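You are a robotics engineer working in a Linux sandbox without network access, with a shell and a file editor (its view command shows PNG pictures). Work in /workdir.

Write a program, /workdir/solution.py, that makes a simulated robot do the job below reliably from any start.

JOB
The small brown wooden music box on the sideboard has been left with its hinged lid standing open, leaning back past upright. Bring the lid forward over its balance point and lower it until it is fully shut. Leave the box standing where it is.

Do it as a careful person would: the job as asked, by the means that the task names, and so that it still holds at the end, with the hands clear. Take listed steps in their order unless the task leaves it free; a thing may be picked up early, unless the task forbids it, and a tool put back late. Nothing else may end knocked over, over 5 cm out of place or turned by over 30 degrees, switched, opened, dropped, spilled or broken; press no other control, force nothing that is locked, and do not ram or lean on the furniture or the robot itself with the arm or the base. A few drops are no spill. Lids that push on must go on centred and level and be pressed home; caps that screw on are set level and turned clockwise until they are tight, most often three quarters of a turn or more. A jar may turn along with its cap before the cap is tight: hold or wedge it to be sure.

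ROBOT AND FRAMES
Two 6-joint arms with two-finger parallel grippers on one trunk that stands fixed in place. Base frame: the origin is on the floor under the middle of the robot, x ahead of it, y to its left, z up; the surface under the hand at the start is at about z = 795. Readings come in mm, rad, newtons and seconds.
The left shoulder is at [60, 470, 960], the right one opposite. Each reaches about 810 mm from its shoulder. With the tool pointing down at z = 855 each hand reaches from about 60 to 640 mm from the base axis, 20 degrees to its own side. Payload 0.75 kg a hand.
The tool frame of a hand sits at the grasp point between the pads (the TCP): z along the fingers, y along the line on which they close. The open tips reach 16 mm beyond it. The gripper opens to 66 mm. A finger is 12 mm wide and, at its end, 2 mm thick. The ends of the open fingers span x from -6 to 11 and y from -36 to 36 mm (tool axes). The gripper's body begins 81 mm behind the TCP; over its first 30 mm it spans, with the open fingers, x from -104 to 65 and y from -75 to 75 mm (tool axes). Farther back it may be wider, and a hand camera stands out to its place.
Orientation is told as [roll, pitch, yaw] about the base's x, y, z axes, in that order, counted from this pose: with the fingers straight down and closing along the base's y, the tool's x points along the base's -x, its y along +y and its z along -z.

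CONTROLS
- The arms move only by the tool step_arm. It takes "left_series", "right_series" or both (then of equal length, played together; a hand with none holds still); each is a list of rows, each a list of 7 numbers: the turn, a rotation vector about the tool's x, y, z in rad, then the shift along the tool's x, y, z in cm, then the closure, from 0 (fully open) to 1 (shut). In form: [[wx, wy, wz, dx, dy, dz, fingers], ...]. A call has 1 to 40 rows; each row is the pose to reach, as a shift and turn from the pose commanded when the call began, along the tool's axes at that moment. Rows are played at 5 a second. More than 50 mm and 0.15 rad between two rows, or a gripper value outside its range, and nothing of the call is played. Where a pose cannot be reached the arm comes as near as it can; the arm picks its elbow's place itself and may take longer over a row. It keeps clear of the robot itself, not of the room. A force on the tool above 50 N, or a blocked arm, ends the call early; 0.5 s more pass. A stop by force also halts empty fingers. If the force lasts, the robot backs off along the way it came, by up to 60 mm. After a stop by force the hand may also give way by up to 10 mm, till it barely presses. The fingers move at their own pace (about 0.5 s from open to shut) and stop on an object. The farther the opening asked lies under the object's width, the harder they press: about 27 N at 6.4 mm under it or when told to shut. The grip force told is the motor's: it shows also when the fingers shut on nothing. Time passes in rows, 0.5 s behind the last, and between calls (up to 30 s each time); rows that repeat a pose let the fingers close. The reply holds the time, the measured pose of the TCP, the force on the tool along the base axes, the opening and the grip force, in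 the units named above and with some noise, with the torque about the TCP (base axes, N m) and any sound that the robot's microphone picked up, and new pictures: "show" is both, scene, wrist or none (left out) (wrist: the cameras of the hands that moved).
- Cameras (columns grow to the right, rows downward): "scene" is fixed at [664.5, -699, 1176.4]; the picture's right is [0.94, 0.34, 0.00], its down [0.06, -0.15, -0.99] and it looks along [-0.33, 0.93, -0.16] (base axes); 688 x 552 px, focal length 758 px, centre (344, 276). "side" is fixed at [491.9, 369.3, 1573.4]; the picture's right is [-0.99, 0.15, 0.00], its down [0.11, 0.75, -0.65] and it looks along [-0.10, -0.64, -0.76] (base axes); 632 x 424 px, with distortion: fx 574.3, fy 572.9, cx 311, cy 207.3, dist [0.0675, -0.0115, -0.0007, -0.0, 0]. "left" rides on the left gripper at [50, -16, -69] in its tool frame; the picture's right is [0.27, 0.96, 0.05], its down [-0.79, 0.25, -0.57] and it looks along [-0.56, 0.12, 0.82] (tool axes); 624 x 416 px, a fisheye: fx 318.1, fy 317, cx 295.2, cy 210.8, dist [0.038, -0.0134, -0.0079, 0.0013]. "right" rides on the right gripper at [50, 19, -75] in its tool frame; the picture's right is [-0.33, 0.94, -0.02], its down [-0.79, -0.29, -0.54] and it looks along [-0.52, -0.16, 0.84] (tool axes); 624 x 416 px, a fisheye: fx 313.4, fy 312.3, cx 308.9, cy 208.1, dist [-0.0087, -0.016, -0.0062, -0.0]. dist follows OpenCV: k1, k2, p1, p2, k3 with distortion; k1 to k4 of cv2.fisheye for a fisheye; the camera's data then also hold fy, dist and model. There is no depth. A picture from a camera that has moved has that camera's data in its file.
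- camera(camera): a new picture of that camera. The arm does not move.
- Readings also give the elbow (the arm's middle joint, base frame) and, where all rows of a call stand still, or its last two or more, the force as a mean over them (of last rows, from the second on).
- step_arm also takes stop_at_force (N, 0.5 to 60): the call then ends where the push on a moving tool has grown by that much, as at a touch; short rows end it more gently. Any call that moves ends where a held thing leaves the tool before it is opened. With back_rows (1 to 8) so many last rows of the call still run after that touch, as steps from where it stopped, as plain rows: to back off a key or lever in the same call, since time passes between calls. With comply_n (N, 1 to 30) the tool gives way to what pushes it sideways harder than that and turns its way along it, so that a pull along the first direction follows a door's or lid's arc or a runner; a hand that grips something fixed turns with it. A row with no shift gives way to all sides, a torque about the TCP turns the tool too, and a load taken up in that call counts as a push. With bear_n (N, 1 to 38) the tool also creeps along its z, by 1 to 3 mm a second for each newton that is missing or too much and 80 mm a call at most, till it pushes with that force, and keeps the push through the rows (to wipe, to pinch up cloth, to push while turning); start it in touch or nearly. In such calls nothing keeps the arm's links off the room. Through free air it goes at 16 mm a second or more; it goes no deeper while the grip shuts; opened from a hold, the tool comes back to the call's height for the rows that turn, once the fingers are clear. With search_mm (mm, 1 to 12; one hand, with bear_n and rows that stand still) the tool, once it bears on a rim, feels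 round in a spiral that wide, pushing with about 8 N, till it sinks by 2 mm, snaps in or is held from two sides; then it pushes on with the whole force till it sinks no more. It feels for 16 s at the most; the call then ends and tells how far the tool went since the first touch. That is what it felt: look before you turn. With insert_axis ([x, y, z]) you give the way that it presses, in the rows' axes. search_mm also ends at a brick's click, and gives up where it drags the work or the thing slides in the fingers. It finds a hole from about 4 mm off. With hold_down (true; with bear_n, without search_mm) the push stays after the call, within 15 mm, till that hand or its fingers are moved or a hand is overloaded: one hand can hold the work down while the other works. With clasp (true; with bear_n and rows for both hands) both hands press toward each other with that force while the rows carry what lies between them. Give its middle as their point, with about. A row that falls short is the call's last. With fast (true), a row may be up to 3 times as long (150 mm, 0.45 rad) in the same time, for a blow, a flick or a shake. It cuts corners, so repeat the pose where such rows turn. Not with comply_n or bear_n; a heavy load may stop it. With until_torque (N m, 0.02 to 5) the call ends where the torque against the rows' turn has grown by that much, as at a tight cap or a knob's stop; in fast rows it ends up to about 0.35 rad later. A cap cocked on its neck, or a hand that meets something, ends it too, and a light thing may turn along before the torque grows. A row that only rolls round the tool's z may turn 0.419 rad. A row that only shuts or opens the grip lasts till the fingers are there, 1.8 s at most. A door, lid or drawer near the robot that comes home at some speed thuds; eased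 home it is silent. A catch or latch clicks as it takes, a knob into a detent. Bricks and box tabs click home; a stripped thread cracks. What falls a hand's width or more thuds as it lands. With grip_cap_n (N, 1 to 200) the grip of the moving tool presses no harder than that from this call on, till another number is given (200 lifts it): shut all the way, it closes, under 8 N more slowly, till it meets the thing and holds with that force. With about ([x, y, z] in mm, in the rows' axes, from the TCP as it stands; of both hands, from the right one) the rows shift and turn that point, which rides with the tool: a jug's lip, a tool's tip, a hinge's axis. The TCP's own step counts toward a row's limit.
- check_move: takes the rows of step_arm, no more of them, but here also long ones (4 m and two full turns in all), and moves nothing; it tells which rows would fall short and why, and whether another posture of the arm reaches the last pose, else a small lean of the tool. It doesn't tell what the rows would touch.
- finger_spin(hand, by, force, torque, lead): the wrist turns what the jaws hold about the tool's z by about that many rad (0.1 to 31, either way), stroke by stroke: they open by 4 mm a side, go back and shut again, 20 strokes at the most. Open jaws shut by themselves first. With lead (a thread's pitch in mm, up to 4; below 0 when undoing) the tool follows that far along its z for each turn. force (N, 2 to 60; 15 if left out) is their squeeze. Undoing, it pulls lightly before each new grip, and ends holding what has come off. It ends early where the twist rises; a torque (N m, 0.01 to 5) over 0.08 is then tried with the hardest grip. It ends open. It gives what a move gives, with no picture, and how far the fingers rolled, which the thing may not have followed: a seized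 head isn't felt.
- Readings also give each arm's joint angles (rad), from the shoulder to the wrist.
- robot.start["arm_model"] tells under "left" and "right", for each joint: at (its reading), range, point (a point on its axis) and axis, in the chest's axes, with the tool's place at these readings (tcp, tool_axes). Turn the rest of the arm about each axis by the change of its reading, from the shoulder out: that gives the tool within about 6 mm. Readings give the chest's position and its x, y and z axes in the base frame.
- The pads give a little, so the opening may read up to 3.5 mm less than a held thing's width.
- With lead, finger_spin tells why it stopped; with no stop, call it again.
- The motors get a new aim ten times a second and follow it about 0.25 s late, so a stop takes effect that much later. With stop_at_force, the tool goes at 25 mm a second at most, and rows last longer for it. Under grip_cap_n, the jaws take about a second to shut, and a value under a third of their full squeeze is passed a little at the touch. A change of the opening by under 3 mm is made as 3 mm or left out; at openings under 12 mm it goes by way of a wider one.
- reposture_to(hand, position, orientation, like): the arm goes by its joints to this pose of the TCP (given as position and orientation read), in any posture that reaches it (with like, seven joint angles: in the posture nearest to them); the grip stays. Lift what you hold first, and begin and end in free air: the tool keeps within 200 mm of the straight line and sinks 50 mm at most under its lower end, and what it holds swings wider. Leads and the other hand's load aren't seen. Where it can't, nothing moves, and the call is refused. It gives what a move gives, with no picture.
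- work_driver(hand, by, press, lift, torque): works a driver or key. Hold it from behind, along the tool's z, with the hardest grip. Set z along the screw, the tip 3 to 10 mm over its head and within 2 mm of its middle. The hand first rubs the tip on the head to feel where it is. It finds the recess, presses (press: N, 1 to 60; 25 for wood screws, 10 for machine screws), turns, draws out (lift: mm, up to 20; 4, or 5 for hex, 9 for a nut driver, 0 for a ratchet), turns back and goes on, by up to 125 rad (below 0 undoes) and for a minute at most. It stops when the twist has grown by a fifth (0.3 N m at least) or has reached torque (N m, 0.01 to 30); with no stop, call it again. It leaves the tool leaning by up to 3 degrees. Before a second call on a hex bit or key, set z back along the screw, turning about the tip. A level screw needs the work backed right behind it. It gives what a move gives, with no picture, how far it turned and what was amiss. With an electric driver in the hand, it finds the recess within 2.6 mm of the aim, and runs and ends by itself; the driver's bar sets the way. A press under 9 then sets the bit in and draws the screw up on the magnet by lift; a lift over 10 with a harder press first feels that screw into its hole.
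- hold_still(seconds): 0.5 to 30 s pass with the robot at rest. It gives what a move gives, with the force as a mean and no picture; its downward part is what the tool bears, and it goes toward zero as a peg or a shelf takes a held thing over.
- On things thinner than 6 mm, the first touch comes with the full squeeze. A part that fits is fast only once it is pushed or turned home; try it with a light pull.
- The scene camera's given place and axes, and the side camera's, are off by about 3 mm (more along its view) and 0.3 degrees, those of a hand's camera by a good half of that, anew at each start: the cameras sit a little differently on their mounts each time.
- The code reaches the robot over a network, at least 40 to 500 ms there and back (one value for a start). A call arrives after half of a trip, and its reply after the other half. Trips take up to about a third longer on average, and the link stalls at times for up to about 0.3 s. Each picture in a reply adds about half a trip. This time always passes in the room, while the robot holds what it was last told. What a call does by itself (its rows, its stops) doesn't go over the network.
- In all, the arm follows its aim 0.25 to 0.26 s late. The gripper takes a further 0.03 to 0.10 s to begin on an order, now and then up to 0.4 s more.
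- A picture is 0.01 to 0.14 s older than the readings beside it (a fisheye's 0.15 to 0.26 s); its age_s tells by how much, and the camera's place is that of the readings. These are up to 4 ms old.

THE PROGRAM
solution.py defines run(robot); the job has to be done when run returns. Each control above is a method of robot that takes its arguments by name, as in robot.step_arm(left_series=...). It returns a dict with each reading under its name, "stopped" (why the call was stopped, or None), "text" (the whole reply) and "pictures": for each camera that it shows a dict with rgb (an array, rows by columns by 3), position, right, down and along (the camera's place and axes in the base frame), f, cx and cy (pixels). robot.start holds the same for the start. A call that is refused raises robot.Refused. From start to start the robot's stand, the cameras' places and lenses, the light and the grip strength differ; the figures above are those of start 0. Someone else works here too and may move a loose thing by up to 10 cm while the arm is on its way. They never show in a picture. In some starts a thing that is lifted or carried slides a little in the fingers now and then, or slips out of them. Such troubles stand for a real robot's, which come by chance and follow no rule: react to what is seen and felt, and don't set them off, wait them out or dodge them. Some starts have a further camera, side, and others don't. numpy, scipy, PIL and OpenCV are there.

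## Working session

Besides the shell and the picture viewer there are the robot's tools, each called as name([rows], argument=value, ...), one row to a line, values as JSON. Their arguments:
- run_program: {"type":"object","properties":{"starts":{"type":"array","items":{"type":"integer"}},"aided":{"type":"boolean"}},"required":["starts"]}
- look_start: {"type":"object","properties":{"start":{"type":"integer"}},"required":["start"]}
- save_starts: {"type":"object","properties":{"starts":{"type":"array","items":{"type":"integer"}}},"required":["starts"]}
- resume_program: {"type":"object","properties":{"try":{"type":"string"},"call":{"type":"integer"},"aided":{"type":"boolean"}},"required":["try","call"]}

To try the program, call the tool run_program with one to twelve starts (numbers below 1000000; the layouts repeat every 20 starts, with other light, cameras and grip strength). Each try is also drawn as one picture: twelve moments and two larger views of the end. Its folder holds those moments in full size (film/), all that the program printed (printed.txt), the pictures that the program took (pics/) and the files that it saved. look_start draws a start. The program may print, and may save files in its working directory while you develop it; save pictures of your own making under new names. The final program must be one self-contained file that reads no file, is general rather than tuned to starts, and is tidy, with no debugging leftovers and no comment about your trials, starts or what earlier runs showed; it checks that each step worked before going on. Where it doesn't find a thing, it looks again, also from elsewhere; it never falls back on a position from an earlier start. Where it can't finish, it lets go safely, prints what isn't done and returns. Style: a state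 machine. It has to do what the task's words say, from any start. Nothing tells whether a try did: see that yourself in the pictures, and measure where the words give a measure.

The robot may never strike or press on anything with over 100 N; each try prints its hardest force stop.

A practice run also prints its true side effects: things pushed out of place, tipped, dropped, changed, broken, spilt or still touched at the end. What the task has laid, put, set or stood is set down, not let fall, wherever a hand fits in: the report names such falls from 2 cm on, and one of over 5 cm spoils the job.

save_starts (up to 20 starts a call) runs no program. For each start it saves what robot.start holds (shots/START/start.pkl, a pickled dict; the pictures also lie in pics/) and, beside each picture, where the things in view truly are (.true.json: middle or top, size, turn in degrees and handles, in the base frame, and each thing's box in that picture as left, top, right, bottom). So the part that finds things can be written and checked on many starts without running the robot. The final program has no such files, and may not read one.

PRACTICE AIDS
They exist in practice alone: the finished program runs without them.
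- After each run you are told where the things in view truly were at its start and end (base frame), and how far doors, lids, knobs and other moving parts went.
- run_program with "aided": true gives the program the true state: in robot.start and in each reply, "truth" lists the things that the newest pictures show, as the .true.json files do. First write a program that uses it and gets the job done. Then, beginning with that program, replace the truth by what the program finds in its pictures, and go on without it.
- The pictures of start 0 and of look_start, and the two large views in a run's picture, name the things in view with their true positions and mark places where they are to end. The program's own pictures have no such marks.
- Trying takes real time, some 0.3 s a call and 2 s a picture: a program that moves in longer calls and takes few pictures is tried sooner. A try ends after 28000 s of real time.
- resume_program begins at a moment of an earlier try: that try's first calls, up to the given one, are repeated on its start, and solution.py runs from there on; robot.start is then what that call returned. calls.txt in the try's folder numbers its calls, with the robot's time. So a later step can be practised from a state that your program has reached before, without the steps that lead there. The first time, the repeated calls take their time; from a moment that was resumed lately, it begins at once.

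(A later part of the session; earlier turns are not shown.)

View /tmp/m_hover0.png

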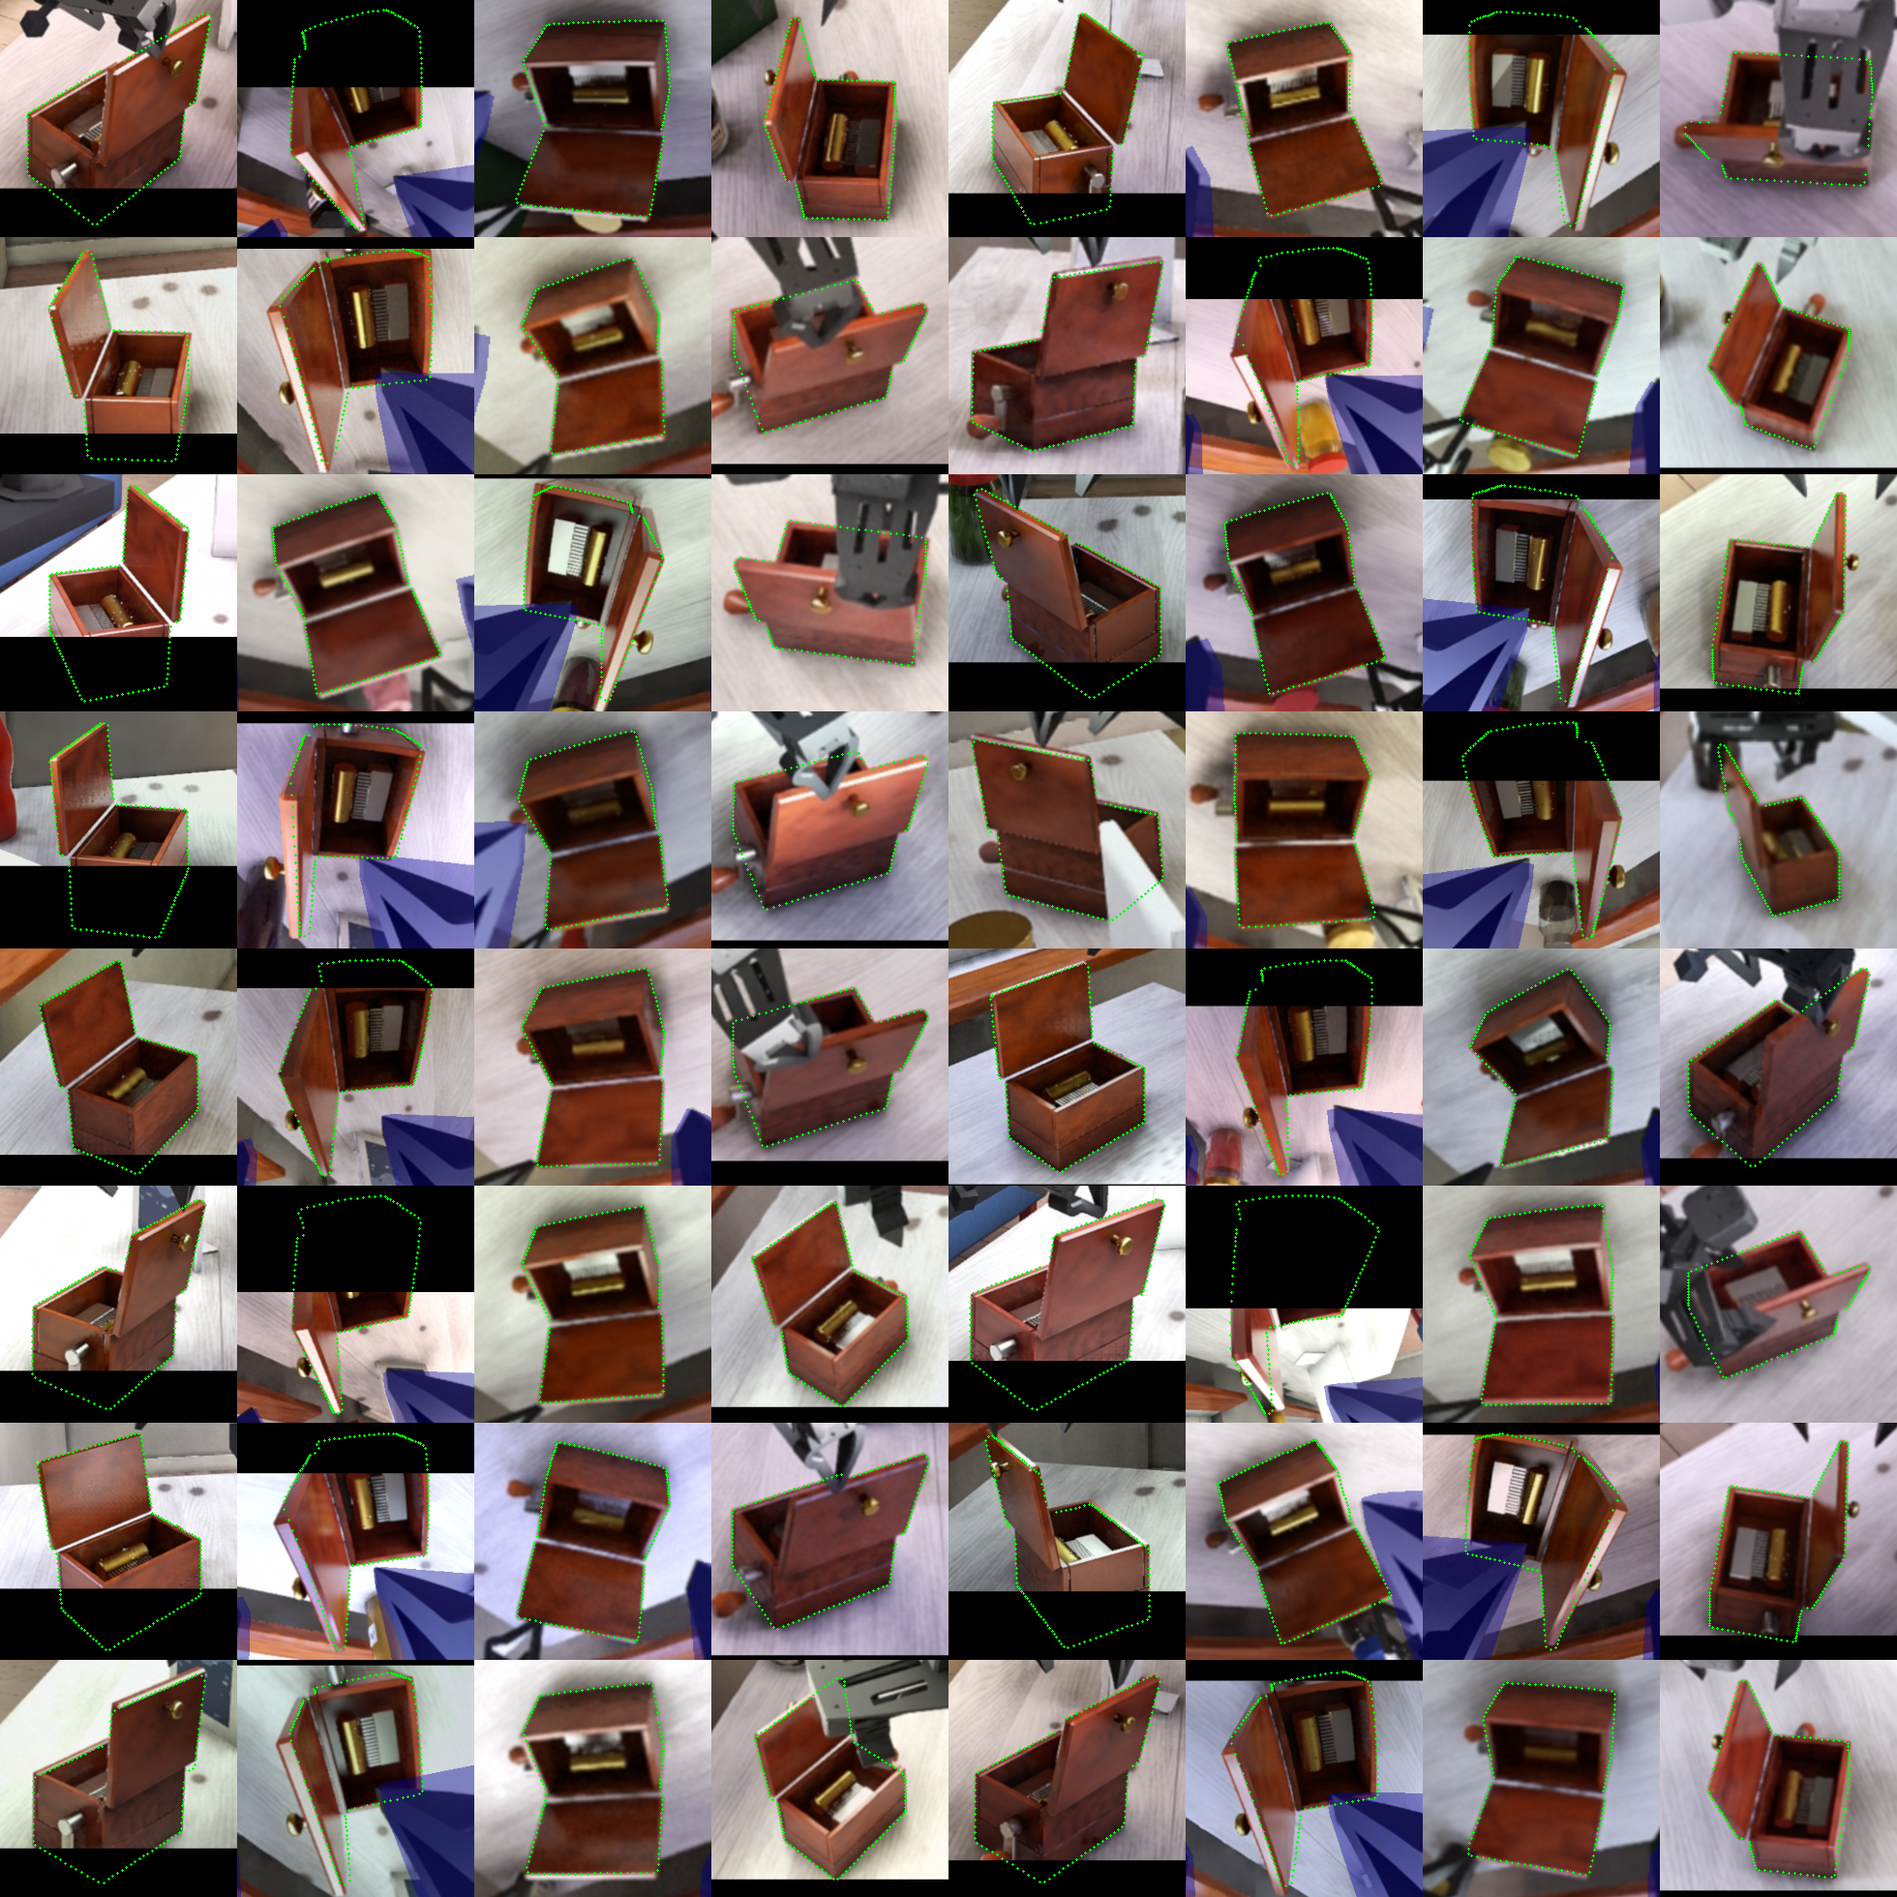

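```bash
cd /workdir && ls -la . dev runs && cat dev/vision.py
```

```text
.:
total 44
drwxr-xr-x  7 agent agent 4096 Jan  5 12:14 .
drwxr-xr-x 22 root  root  4096 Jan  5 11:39 ..
-rw-r--r--  1 agent agent  744 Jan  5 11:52 crops.py
drwxr-xr-x  2 agent agent 4096 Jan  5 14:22 dev
drwxr-xr-x  2 agent agent 4096 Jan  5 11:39 pics
drwxr-xr-x 27 agent agent 4096 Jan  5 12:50 runs
drwxr-xr-x 42 agent agent 4096 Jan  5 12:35 shots
-rw-r--r--  1 agent agent 5350 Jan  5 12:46 solution.py
drwxr-xr-x  3 agent agent 4096 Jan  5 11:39 start0
-rw-r--r--  1 agent agent 1186 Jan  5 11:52 summ.py

dev:
total 56
drwxr-xr-x 2 agent agent  4096 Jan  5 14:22 .
drwxr-xr-x 7 agent agent  4096 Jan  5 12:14 ..
-rw-r--r-- 1 agent agent  3112 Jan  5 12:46 aided.py
-rw-r--r-- 1 agent agent  2238 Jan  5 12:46 base.py
-rw-r--r-- 1 agent agent  1407 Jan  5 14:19 calib.py
-rw-r--r-- 1 agent agent   716 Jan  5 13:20 col.py
-rw-r--r-- 1 agent agent   858 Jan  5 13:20 data.py
-rw-r--r-- 1 agent agent   356 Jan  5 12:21 mont.py
-rw-r--r-- 1 agent agent  1243 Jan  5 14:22 tseq.py
-rw-r--r-- 1 agent agent  1759 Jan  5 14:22 tv.py
-rw-r--r-- 1 agent agent 15717 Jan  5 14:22 vision.py

runs:
total 108
drwxr-xr-x 27 agent agent 4096 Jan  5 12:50 .
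drwxr-xr-x  7 agent agent 4096 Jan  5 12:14 ..
drwxr-xr-x  4 agent agent 4096 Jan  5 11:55 002_start3
drwxr-xr-x  4 agent agent 4096 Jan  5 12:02 003_start0
drwxr-xr-x  4 agent agent 4096 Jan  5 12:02 003_start1
drwxr-xr-x  4 agent agent 4096 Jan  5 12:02 003_start22
drwxr-xr-x  4 agent agent 4096 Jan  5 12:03 003_start27
drwxr-xr-x  4 agent agent 4096 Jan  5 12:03 003_start36
drwxr-xr-x  4 agent agent 4096 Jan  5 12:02 003_start5
drwxr-xr-x  4 agent agent 4096 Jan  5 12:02 003_start53
drwxr-xr-x  4 agent agent 4096 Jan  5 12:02 003_start8
drwxr-xr-x  4 agent agent 4096 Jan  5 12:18 004_start17
drwxr-xr-x  4 agent agent 4096 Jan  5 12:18 004_start27
drwxr-xr-x  4 agent agent 4096 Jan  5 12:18 004_start38
drwxr-xr-x  4 agent agent 4096 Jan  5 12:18 004_start9
drwxr-xr-x  4 agent agent 4096 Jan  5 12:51 006_start120
drwxr-xr-x  4 agent agent 4096 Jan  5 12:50 006_start121
drwxr-xr-x  4 agent agent 4096 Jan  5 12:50 006_start122
drwxr-xr-x  4 agent agent 4096 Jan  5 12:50 006_start124
drwxr-xr-x  4 agent agent 4096 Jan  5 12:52 006_start125
drwxr-xr-x  4 agent agent 4096 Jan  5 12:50 006_start126
drwxr-xr-x  4 agent agent 4096 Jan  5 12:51 006_start128
drwxr-xr-x  4 agent agent 4096 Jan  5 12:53 006_start131
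drwxr-xr-x  4 agent agent 4096 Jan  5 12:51 006_start132
drwxr-xr-x  4 agent agent 4096 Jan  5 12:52 006_start134
drwxr-xr-x  4 agent agent 4096 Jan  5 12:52 006_start136
drwxr-xr-x  4 agent agent 4096 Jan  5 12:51 006_start139
"""Shut the lid of the music box.

A model of the box is fitted to the pictures of all cameras. One hand then straddles the lid's top edge with open
fingers, and the rear finger draws the lid along its arc, eases it home and presses it lightly. The other hand watches.
"""
from dataclasses import dataclass
from enum import Enum, auto
from itertools import product
from typing import NamedTuple

import cv2
import numpy as np
from scipy import ndimage
from scipy.spatial.transform import Rotation

UP = np.array([0.0, 0.0, 1.0])
SIDES = ("left", "right")

# The hand, in tool axes (mm).
TOOL_DOWN = np.diag([-1.0, 1.0, -1.0])
FINGERTIP = np.array([2.0, 34.0, 16.0])
FINGER_HULL = np.array([[x, y, z] for xs, ys, z in (((-3, 7), (32, 37), 17), ((-28, 34), (32, 60), -50))
                        for x in xs for y in ys], float)

# The box (mm). Its size is only a first guess for the fit.
TYPICAL_SIZE = np.array([130.0, 90.0, 76.0])
LID_THICKNESS = 8.0
LID_OVERHANG_FRONT = 7.5
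LID_OVERHANG_SIDE = 2.0
HINGE_GAP = 1.5
SEARCH_SPACE = np.s_[240:780:20, -460:480:20, 680:1020:20]

# How far a camera may be from where it is said to be: turn (rad) and shift (mm).
FIXED_CAMERA_SPREAD = np.repeat([np.radians(0.3), 3.0], 3)
HAND_CAMERA_SPREAD = np.repeat([np.radians(3.0), 5.0], 3)


def unit(v):
    return v / np.linalg.norm(v, axis=-1, keepdims=True)


# ------------------------------------------------------------------------------------------------------------ the box

CUBE_CORNERS = np.array(list(product((0.0, 1.0), repeat=3)))


class Box(NamedTuple):
    """The middle of the hinge, the heading of the box's back, its size and the lid's angle (0 is shut)."""
    x: float
    y: float
    z: float
    heading: float
    width: float
    depth: float
    height: float
    angle: float

    @classmethod
    def around(cls, middle, heading, size, angle):
        box = cls(0.0, 0.0, 0.0, heading, *size, angle)
        return cls(*(middle - box.middle), *box[3:])

    @property
    def hinge(self):
        return np.array(self[:3])

    @property
    def size(self):
        return np.array(self[4:7])

    @property
    def lid_length(self):
        return self.depth + LID_OVERHANG_FRONT

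    @property
    def axis(self):
        """Along the hinge, toward the left as seen from the box's front."""
        return np.array([-np.sin(self.heading), np.cos(self.heading), 0.0])

    @property
    def middle(self):
        """About the middle of the box together with its open lid."""
        return self.hinge + 0.35 * self.depth * self.spoke(0.0)

    def spoke(self, angle):
        """From the hinge toward the free edge of a lid at that angle."""
        return np.array([-np.cos(self.heading) * np.cos(angle), -np.sin(self.heading) * np.cos(angle), np.sin(angle)])

    def outward(self, angle):
        """Out of the top face of a lid at that angle."""
        return self.spoke(angle + np.pi / 2)

    def blocks(self):
        """Body and lid, each as a corner and its three edges."""
        front, spoke, lid_width = self.spoke(0.0), self.spoke(self.angle), self.width + 2 * LID_OVERHANG_SIDE
        body = np.array([self.width * self.axis, self.depth * front, -self.height * UP])
        lid = np.array([lid_width * self.axis, self.lid_length * spoke, LID_THICKNESS * self.outward(self.angle)])
        return ((self.hinge - body[0] / 2 + HINGE_GAP * (front - UP), body),
                (self.hinge - lid[0] / 2 + HINGE_GAP * spoke, lid))

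    def outline(self, eye):
        """Points on the outline seen from the eye: their blocks, their places in them and their edges' directions."""
        blocks, parts, places, tangents = self.blocks(), [], [], []
        for part, (corner, edges) in enumerate(blocks):
            local_eye = np.linalg.solve(edges.T, eye - corner)
            facing = np.array([local_eye < 0, local_eye > 1])
            for k, a, b in product(range(3), (0, 1), (0, 1)):
                i, j = (k + 1) % 3, (k + 2) % 3
                if facing[a, i] == facing[b, j]:
                    continue
                count = max(1, int(np.linalg.norm(edges[k]) / 6))
                place = np.empty((count, 3))
                place[:, i], place[:, j], place[:, k] = a, b, (np.arange(count) + 0.5) / count
                place = place[~rays_meet(eye, corner + place @ edges, *blocks[1 - part])]
                parts += [part] * len(place)
                tangents += [unit(edges[k])] * len(place)
                places.append(place)
        return np.array(parts), np.vstack(places), np.array(tangents)

    def points(self, parts, places):
        body, lid = (corner + places @ edges for corner, edges in self.blocks())
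        return np.where(parts[:, None] == 0, body, lid)


def rays_meet(eye, points, corner, edges, margin=3.0):
    """Whether the lines from the eye through the points pass through a block."""
    lengths, axes = np.linalg.norm(edges, axis=1), unit(edges)
    start, way = axes @ (eye - corner), (points - eye) @ axes.T + 1e-9
    low, high = (-margin - start) / way, (lengths + margin - start) / way
    return np.minimum(low, high).max(axis=1) < np.maximum(low, high).min(axis=1)


# ------------------------------------------------------------------------------------------------------------- seeing

def tool_pose(reading, side):
    axes = Rotation.from_euler("xyz", reading[f"{side}_orientation"]).as_matrix() @ TOOL_DOWN
    return np.array(reading[f"{side}_position"], float), axes


def sample(image, pixels):
    pixels = pixels.astype(np.float32)
    return cv2.remap(image, pixels[..., 0], pixels[..., 1], cv2.INTER_LINEAR, borderMode=cv2.BORDER_CONSTANT)


def wood_map(rgb):
    """How much each pixel looks like red-brown wood (0 to 1), once the colour cast is taken out."""
    high, low = rgb.max(axis=2), rgb.min(axis=2)
    pale = (low > 0.7 * high) & (low > 60) & (high < 250)
    if pale.any():
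        cast = np.median(rgb[pale] / high[pale][:, None], axis=0)
        rgb = rgb * cast.mean() / cast
    redness = (rgb[..., 0] - rgb[..., 1]) / (rgb[..., 0] + rgb[..., 1] + 20)
    return np.clip((redness - 0.06) / 0.14, 0, 1).astype(np.float32)


class View:
    """One picture. An 'error' is a turn about the view's pivot and a shift: it takes true places to read ones."""

    def __init__(self, name, picture, reading):
        self.name = name
        self.position = np.array(picture["position"], float)
        self.axes = np.array([picture["right"], picture["down"], picture["along"]], float)
        self.focal = np.array([picture["f"], picture.get("fy", picture["f"])])
        self.centre = np.array([picture["cx"], picture["cy"]])
        self.fisheye = picture.get("model") == "fisheye"
        self.dist = picture.get("dist", np.zeros(5))
        self.rgb = cv2.GaussianBlur(np.asarray(picture["rgb"], np.float32), (0, 0), 0.7)
        self.free = np.ones(self.rgb.shape[:2], np.float32)
        self.pivot, self.spread = self.position, FIXED_CAMERA_SPREAD
        if name in SIDES:
            self.pivot, tool = tool_pose(reading, name)
            self.spread = HAND_CAMERA_SPREAD
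            for mirror in (1, -1):
                finger = self.project(self.pivot + (FINGER_HULL * [1, mirror, 1]) @ tool.T)
                cv2.fillConvexPoly(self.free, cv2.convexHull(finger.round().astype(np.int32)), 0)
        self.wood = wood_map(self.rgb) * self.free

    def eye(self, error):
        return self.pivot + (self.position - self.pivot - error[3:]) @ cv2.Rodrigues(error[:3])[0]

    def project(self, points, error=None):
        if error is not None:
            points = self.pivot + (points - self.pivot) @ cv2.Rodrigues(error[:3])[0].T + error[3:]
        local = (points - self.position) @ self.axes.T
        off_axis = np.hypot(local[:, 0], local[:, 1])[:, None] + 1e-9
        way, angle = local[:, :2] / off_axis, np.arctan2(off_axis, local[:, 2:])
        if self.fisheye:
            radius, terms = angle, self.dist[:4]
        else:
            radius, terms = np.tan(np.minimum(angle, 1.2)), [self.dist[0], self.dist[1], self.dist[4]]
        bend = 1 + sum(k * np.minimum(radius, 1.2) ** (2 * n + 2) for n, k in enumerate(terms))
        return self.centre + self.focal * way * radius * bend

    def lump_score(self, points):
        """How much each point looks like the middle of a wooden lump of the box's size."""
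        table = cv2.integral(self.wood)
        pixels = self.project(points)
        half = 0.42 * TYPICAL_SIZE[0] * self.focal[0] / np.linalg.norm(points - self.position, axis=1)

        def wood_within(reach):
            (x0, y0), (x1, y1) = (np.clip(pixels + sign * reach[:, None], 0, self.wood.shape[::-1]).astype(int).T
                                  for sign in (-1, 1))
            return table[y1, x1] - table[y0, x1] - table[y1, x0] + table[y0, x0]

        inner = wood_within(half)
        return np.maximum(inner - (wood_within(2 * half) - inner) / 3, 0) / (2 * half) ** 2

    def align(self, box):
        """Slides the box's silhouette as far as the camera may be off. Gives the best match and its error."""
        shapes = [self.project(corner + CUBE_CORNERS @ edges) for corner, edges in box.blocks()]
        low, high = np.vstack(shapes).min(axis=0), np.vstack(shapes).max(axis=0)
        cell, rim = (high - low).max() / 40, 5
        sight = box.middle - self.position
        spread = self.focal[0] * (self.spread[0] + 20 / np.linalg.norm(sight)) / cell
        play = int(2.5 * spread) + 1
        solid = np.zeros((41 + 2 * rim, 41 + 2 * rim), np.float32)
        for shape in shapes:
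            cv2.fillConvexPoly(solid, cv2.convexHull(((shape - low) / cell + rim).round().astype(np.int32)), 1)
        grown = cv2.dilate(solid, cv2.getStructuringElement(cv2.MORPH_ELLIPSE, (2 * rim + 1, 2 * rim + 1)))
        steps = (np.arange(len(solid) + 2 * play) - rim - play) * cell
        patch = sample(self.wood, low + np.dstack(np.meshgrid(steps, steps)))
        shifts = np.dstack(np.meshgrid(*[np.arange(-play, play + 1)] * 2))
        match = cv2.matchTemplate(patch, 2 * solid - grown, cv2.TM_CCORR) / solid.sum()
        match = match - 0.02 * (shifts ** 2).sum(axis=2) / spread ** 2
        best = np.unravel_index(match.argmax(), match.shape)
        turn = np.cross(unit(sight), (shifts[best] * cell / self.focal) @ self.axes[:2])
        return match[best], np.r_[turn, np.cross(turn, self.pivot - self.position)]

    def find_edges(self, box, error, reach):
        """Seeks the wood's border across the model's outline, up to reach pixels away."""
        parts, places, tangents = box.outline(self.eye(error))
        points = box.points(parts, places)
        pixels = self.project(points, error)
        normals = unit(self.project(points + tangents, error) - pixels)[:, ::-1] * [1, -1]
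        inside = self.project(box.points(parts, np.full_like(places, 0.5)), error)
        normals *= np.sign(((pixels - inside) * normals).sum(axis=1, keepdims=True))
        steps = np.arange(-reach - 4, reach + 4.1, 0.5)
        lines = pixels[:, None] + steps[:, None] * normals[:, None]
        free = ndimage.minimum_filter1d(sample(self.free, lines), 13, axis=1) > 0.99
        drop = ndimage.correlate1d(sample(self.wood, lines), np.repeat([1, 0, -1], [6, 3, 6]) / 6, axis=1)
        drop *= free & (np.abs(steps) <= reach)
        contrast = np.linalg.norm(np.gradient(sample(self.rgb, lines), axis=1), axis=2)
        rough = (drop * (1 - 0.4 * np.abs(steps) / reach)).argmax(axis=1)
        weights = contrast ** 4 * (np.abs(steps - steps[rough, None]) <= 2) + 1e-9
        offsets = weights @ steps / weights.sum(axis=1)
        found = drop[np.arange(len(rough)), rough] > 0.3
        targets = pixels + offsets[:, None] * normals
        agreement = np.sum(found * np.exp(-(offsets / 2) ** 2)) / len(parts)
        return Edges(parts[found], places[found], targets[found], normals[found], agreement)


class Edges(NamedTuple):
    """Outline points with the pixels found for them, and the share of the outline that lies on such pixels."""
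    parts: np.ndarray
    places: np.ndarray
    targets: np.ndarray
    normals: np.ndarray
    agreement: float

    def misses(self, view, values):
        pixels = view.project(Box(*values[:8]).points(self.parts, self.places), values[8:])
        return ((pixels - self.targets) * self.normals).sum(axis=1)


@dataclass
class Sighting:
    box: Box
    errors: dict
    agreement: dict
    score: float

    @property
    def sure(self):
        return sorted(self.agreement.values())[-2] > 0.45


def refine(views, box, errors, known_size):
    """Fits the box and all cameras' errors to the outlines together."""
    size, scale_spread, shape_spread = (TYPICAL_SIZE, 0.12, 0.06) if known_size is None else (known_size, 0.01, 0.01)
    values = np.concatenate([box, *errors])
    expected = np.r_[box[:4], size, box.angle, np.zeros(6 * len(views))]
    spreads = np.concatenate([[100, 100, 100, 1], shape_spread * size, [0.3], *(view.spread for view in views)])
    covariance = np.diag(spreads ** 2)
    covariance[4:7, 4:7] += scale_spread ** 2 * np.outer(size, size)
    prior = np.linalg.inv(covariance)
    for reach in (14, 12, 10, 8, 6, 5, 4, 3):
        edges = [view.find_edges(Box(*values[:8]), error, reach)
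                 for view, error in zip(views, values[8:].reshape(-1, 6))]
        for _ in range(2):
            curvature, slope = prior.copy(), prior @ (values - expected)
            for n, (view, found) in enumerate(zip(views, edges)):
                own = np.r_[:8, 8 + 6 * n:14 + 6 * n]
                misses = found.misses(view, values[own])
                rates = np.array([found.misses(view, values[own] + 1e-4 * way) - misses for way in np.eye(14)]) / 1e-4
                weighted = rates * 0.5 / (1 + (misses / (0.3 * reach)) ** 2)
                curvature[np.ix_(own, own)] += weighted @ rates.T
                slope[own] += weighted @ misses
            values = values - np.linalg.solve(curvature, slope)
            values[4:7] = np.clip(values[4:7], 0.6 * size, 1.5 * size)
    box = Box(*values[:8])
    errors = {view.name: error for view, error in zip(views, values[8:].reshape(-1, 6))}
    agreement = {view.name: view.find_edges(box, errors[view.name], 3).agreement for view in views}
    strain = (values - expected) @ prior @ (values - expected)
    return Sighting(box, errors, agreement, sum(agreement.values()) - 0.005 * strain)


def fit(views, guesses, known_size):
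    """Refines the guess whose silhouette matches best."""
    aligned = [(box, *zip(*(view.align(box) for view in views))) for box in guesses]
    box, _, errors = max(aligned, key=lambda entry: sum(entry[1]))
    return refine(views, box, errors, known_size)


def guesses_anywhere(views, size, angle):
    """Boxes at the likeliest places in front of the robot, turned every way, in groups of like heading."""
    grid = np.moveaxis(np.mgrid[SEARCH_SPACE], 0, -1).astype(float)
    lumps = sum(view.lump_score(grid.reshape(-1, 3)) for view in views).reshape(grid.shape[:3])
    peaks = lumps == ndimage.maximum_filter(lumps, 5)
    middles = grid[peaks][np.argsort(-lumps[peaks])[:5]]
    return [[Box.around(middle, heading, size, angle) for middle, heading in product(middles, headings)]
            for headings in np.radians(np.arange(-180, 180, 15)).reshape(-1, 2)]


def locate(views, groups, known_size=None):
    """Fits each group of guesses, fits the best results afresh, and gives the best of all."""
    sightings = sorted((fit(views, guesses, known_size) for guesses in groups), key=lambda s: -s.score)
    sightings += [fit(views, [sighting.box], known_size) for sighting in sightings[:3]]
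    return max(sightings, key=lambda s: s.score)
```

```bash
cd /workdir && cat dev/base.py && cat dev/aided.py && cat dev/data.py dev/tseq.py
```

```text
import numpy as np, pickle
from scipy.spatial.transform import Rotation as Rot
np.set_printoptions(suppress=True)
import builtins
def print(*a):
    builtins.print(*a,file=open("trace.txt","a"))
    if a[0]=="LOOK" or "thud" in str(a) or "reach" in str(a): builtins.print(*a)
UP=np.array([0,0,1.])
R0=np.diag([-1.,1,-1])
def unit(v): return np.asarray(v,float)/np.linalg.norm(v)
class Arm:
    def __init__(s,robot,side,log):
        s.robot=robot;s.side=side;s.last=robot.start;s.grip=0.;s.log=log
        s.cp,s.cR=s.pose()
    def pose(s):
        return np.array(s.last[s.side+'_position'],float),Rot.from_euler('xyz',s.last[s.side+'_orientation']).as_matrix()@R0
    def rows(s,poses):
        return [[*map(float,Rot.from_matrix(s.cR.T@R).as_rotvec()),*map(float,s.cR.T@(p-s.cp)/10),float(s.grip)] for p,R in poses]
    def play(s,poses,**kw):
        for i in range(0,len(poses),40):
            part=poses[i:i+40]
            k=dict(kw)
            if i+40<len(poses): k.pop('show',None)
            s.last=s.robot.step_arm(**{s.side+'_series':s.rows(part)},**k)
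            s.cp,s.cR=part[-1]
            s.note()
            if s.last['stopped']:
                print('STOPPED',s.last['stopped']); s.cp,s.cR=s.pose(); return False
        return True
    def note(s):
        p,R=s.pose()
        s.log.append(dict(s.last,cmd=(s.cp,s.cR),side=s.side))
        T={t['name']:t for t in s.last.get('truth') or []}
        extra=[l for l in s.last['text'].split('\n') if not l.startswith(('left','right','chest','t:'))]
        print('t',s.last['t'],'p',p.round(1),'err',(p-s.cp).round(1),np.degrees(Rot.from_matrix(R@s.cR.T).as_rotvec()).round(1),'F',s.last[s.side+'_ft_force'],'gap',s.last[s.side+'_finger_gap'],s.last[s.side+'_finger_force'],
          'lid',T.get('music box lid',{}).get('now'),T.get('music box',{}).get('centre'),extra)
    def line(s,p,R,mm=30,rad=0.12):
        w=Rot.from_matrix(s.cR.T@R).as_rotvec()
        n=int(max(1,np.ceil(np.linalg.norm(p-s.cp)/mm),np.ceil(np.linalg.norm(w)/rad)))
        return [(s.cp+(p-s.cp)*k/n,s.cR@Rot.from_rotvec(w*k/n).as_matrix()) for k in range(1,n+1)]
    def go(s,p,R,mm=30,rad=0.12,hold=1,**kw):
        L=s.line(p,R,mm,rad)
        return s.play(L+[L[-1]]*hold,**kw)
SH={'left':np.array([60,470,960.]),'right':np.array([60,-470,960.])}
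def run(robot):
    log=[];looks=[]
    T={t['name']:t for t in robot.start['truth']}
    lid=T['music box lid'];box=T['music box']
    piv=np.array(lid['pivot']);ax=unit(lid['axis']);u=np.cross(UP,ax)
    W,D,H=box['size']
    arms={s:Arm(robot,s,log) for s in SH}
    def look(tag):
        pics={};TT={}
        for c in robot.start['pictures']:
            r=robot.camera(camera=c);pics.update(r['pictures']);TT.update({t['name']:t for t in r['truth']})
        looks.append(dict(tag=tag,pictures=pics,truth=TT,reading={k:v for k,v in log[-1].items() if k not in('pictures','truth')},side=side))
        print('LOOK',tag,TT['music box lid']['now'],TT['music box']['centre'],TT['music box']['yaw'])
        return r
    def r(t): t=np.radians(t);return np.cos(t)*u+np.sin(t)*UP
    def n(t): return r(t+90)
    def tool(side,lean,t=90):
        sg=1 if side=='right' else -1
        e=np.radians(90-lean)
        z=np.cos(e)*sg*ax-np.sin(e)*r(t)
        y=n(t);x=np.cross(y,z)
        if x@(sg*ax)>0: x=-x;y=-y
        return np.c_[x,y,z]
    def tcp(side,R,t,off):
        sg=1 if side=='right' else -1
        tip=piv+r(t)*(D-23)+n(t)*(8+off)-sg*ax*(W*.29)
        return tip-R[:,2]*16-R[:,1]*np.sign(R[:,1]@-u)*34
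    th=lid['now']
    best=[]
    for side in SH:
        for lean in range(10,60,5):
            R=tool(side,lean,85);p=tcp(side,R,th,32)+UP*65
            d=np.linalg.norm(p-200*R[:,2]-SH[side])
            if d<570: break
        best.append((lean,d,side))
    print(best)
    lean,_,side=min(best)
    arm=arms[side]
    c=piv+u*D*.35
    view={}
    for s in SH:
        p0,R0_=arms[s].pose();eye=R0_.T@(robot.start['pictures'][s]['position']-p0)
        sight=unit(np.array([14,0,16])-eye)
        f=unit((c-SH[s])*[1,1,0]);y=np.cross(UP,f)
        R=Rot.align_vectors([unit(310*f-340*UP),y],[sight,[0,1,0]],weights=[np.inf,1])[0].as_matrix()
        view[s]=(c-310*f+340*UP-R@eye,R)
        arms[s].go(*view[s],hold=2)
    look('survey')
    bias=np.zeros(3)
    def servo(p,R,mm,tries=2,tol=4):
        nonlocal bias
        for k in range(tries):
            arm.go(p+bias,R,mm=mm,hold=1)
            e=p-arm.pose()[0]
            bias=np.clip(bias+e*.8,-20,20)
            print('   miss',(-e).round(1))
            if np.linalg.norm(e)<tol: break
    R=tool(side,lean,85);p=tcp(side,R,th,32)
    servo(p+UP*65,R,25,1)
    look('hover')
    bias=np.zeros(3)
    servo(p,R,8)
    look('hook')
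    for off in [26,20,14,8,3]: servo(tcp(side,R,th,off),R,3,1)
    for t in np.arange(th-4,14,-5.5): servo(tcp(side,R,t,0),R,3.5,1)
    d=unit(arm.pose()[0]-SH[side]);lift=unit(UP-d*d[2])
    zs=[arm.pose()[0][2]]
    for k in range(20):
        arm.go(arm.cp-lift*3,R,mm=.5,hold=2)
        zs.append(arm.pose()[0][2])
        if k and zs[-3]-zs[-1]<1.5 and zs[-1]-arm.cp[2]>14: break
    look('press')
    arm.go(arm.cp+lift*50,R,mm=10)
    arm.go(arm.cp+UP*70,R,mm=20)
    look('lifted')
    arm.go(*view[side],hold=2)
    look('end')
    pickle.dump(dict(start=robot.start,looks=looks,log=log),open('looks.pkl','wb'))
import pickle,glob,json,numpy as np
def truth_params(T):
    l=T['music box lid'];b=T['music box']
    W,D,H=b['size']
    return np.array([*l['pivot'],np.radians(b['yaw']+90),W,D,H,np.radians(l['now'])])
def starts():
    for f in sorted(glob.glob('/workdir/shots/*/start.pkl'),key=lambda f:int(f.split('/')[-2])):
        i=f.split('/')[-2];s=pickle.load(open(f,'rb'));T={}
        for g in glob.glob(f'/workdir/shots/{i}/pics/*.true.json'):
            for t in json.load(open(g))['things']: T[t['name']]=t
        yield dict(name=i,tag='start',pictures=s['pictures'],reading=s,true=truth_params(T))
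def looks(tags,pat='runs/00[46]_*'):
    for f in sorted(glob.glob('/workdir/'+pat+'/looks.pkl')):
        for l in pickle.load(open(f,'rb'))['looks']:
            if l['tag'] in tags: yield dict(l,name=f.split('/')[-2][4:],true=truth_params(l['truth']))
import sys;sys.path.insert(0,'dev')
from tv import *
drop=sys.argv[1:];ims={'hover':[],'hook':[],'lifted':[],'end':[]}
for l in looks(['survey','hover','hook','press','lifted','end']):
    t=time.time();views=[View(c,p,l['reading']) for c,p in l['pictures'].items() if c not in drop];side=l['side']
    if l['tag']=='survey': s0=s=search(views,[np.radians(96)]);print();S={}
    elif l['tag']=='press':
        p,R=tool_pose(l['reading'],side);o=[]
        for k,s in S.items():
            e=s.errors[side];tip=R@(FINGERTIP*[1,1 if side=='left' else -1,1])
            tip=p-e[3:]+cv2.Rodrigues(e[:3])[0].T@tip-s.box.hinge
            o.append((k,np.array([tip@s.box.spoke(0)-s.box.lid_length,tip@s.box.axis,tip[2]-8])))
        print('      tip at press',*[f'{k} {v}' for k,v in o]);continue
    elif l['tag'] in('hover','hook'): s=locate(views,[[s0.box]],s0.box.size)
    else: s=locate(views,[[s0.box._replace(angle=a)] for a in np.radians([0,12,30,60,90])],s0.box.size)
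    S[l['tag']]=s
    report(l,s,time.time()-t)
    if l['tag'] in ims: ims[l['tag']].append(draw(views,s,245))
for k,im in ims.items():
    im=(im+[im[0]*0]*16)[:16];cv2.imwrite(f'/tmp/m_{k}{len(drop)}.png',np.hstack([np.vstack(im[:8]),np.vstack(im[8:])])[...,::-1])
```

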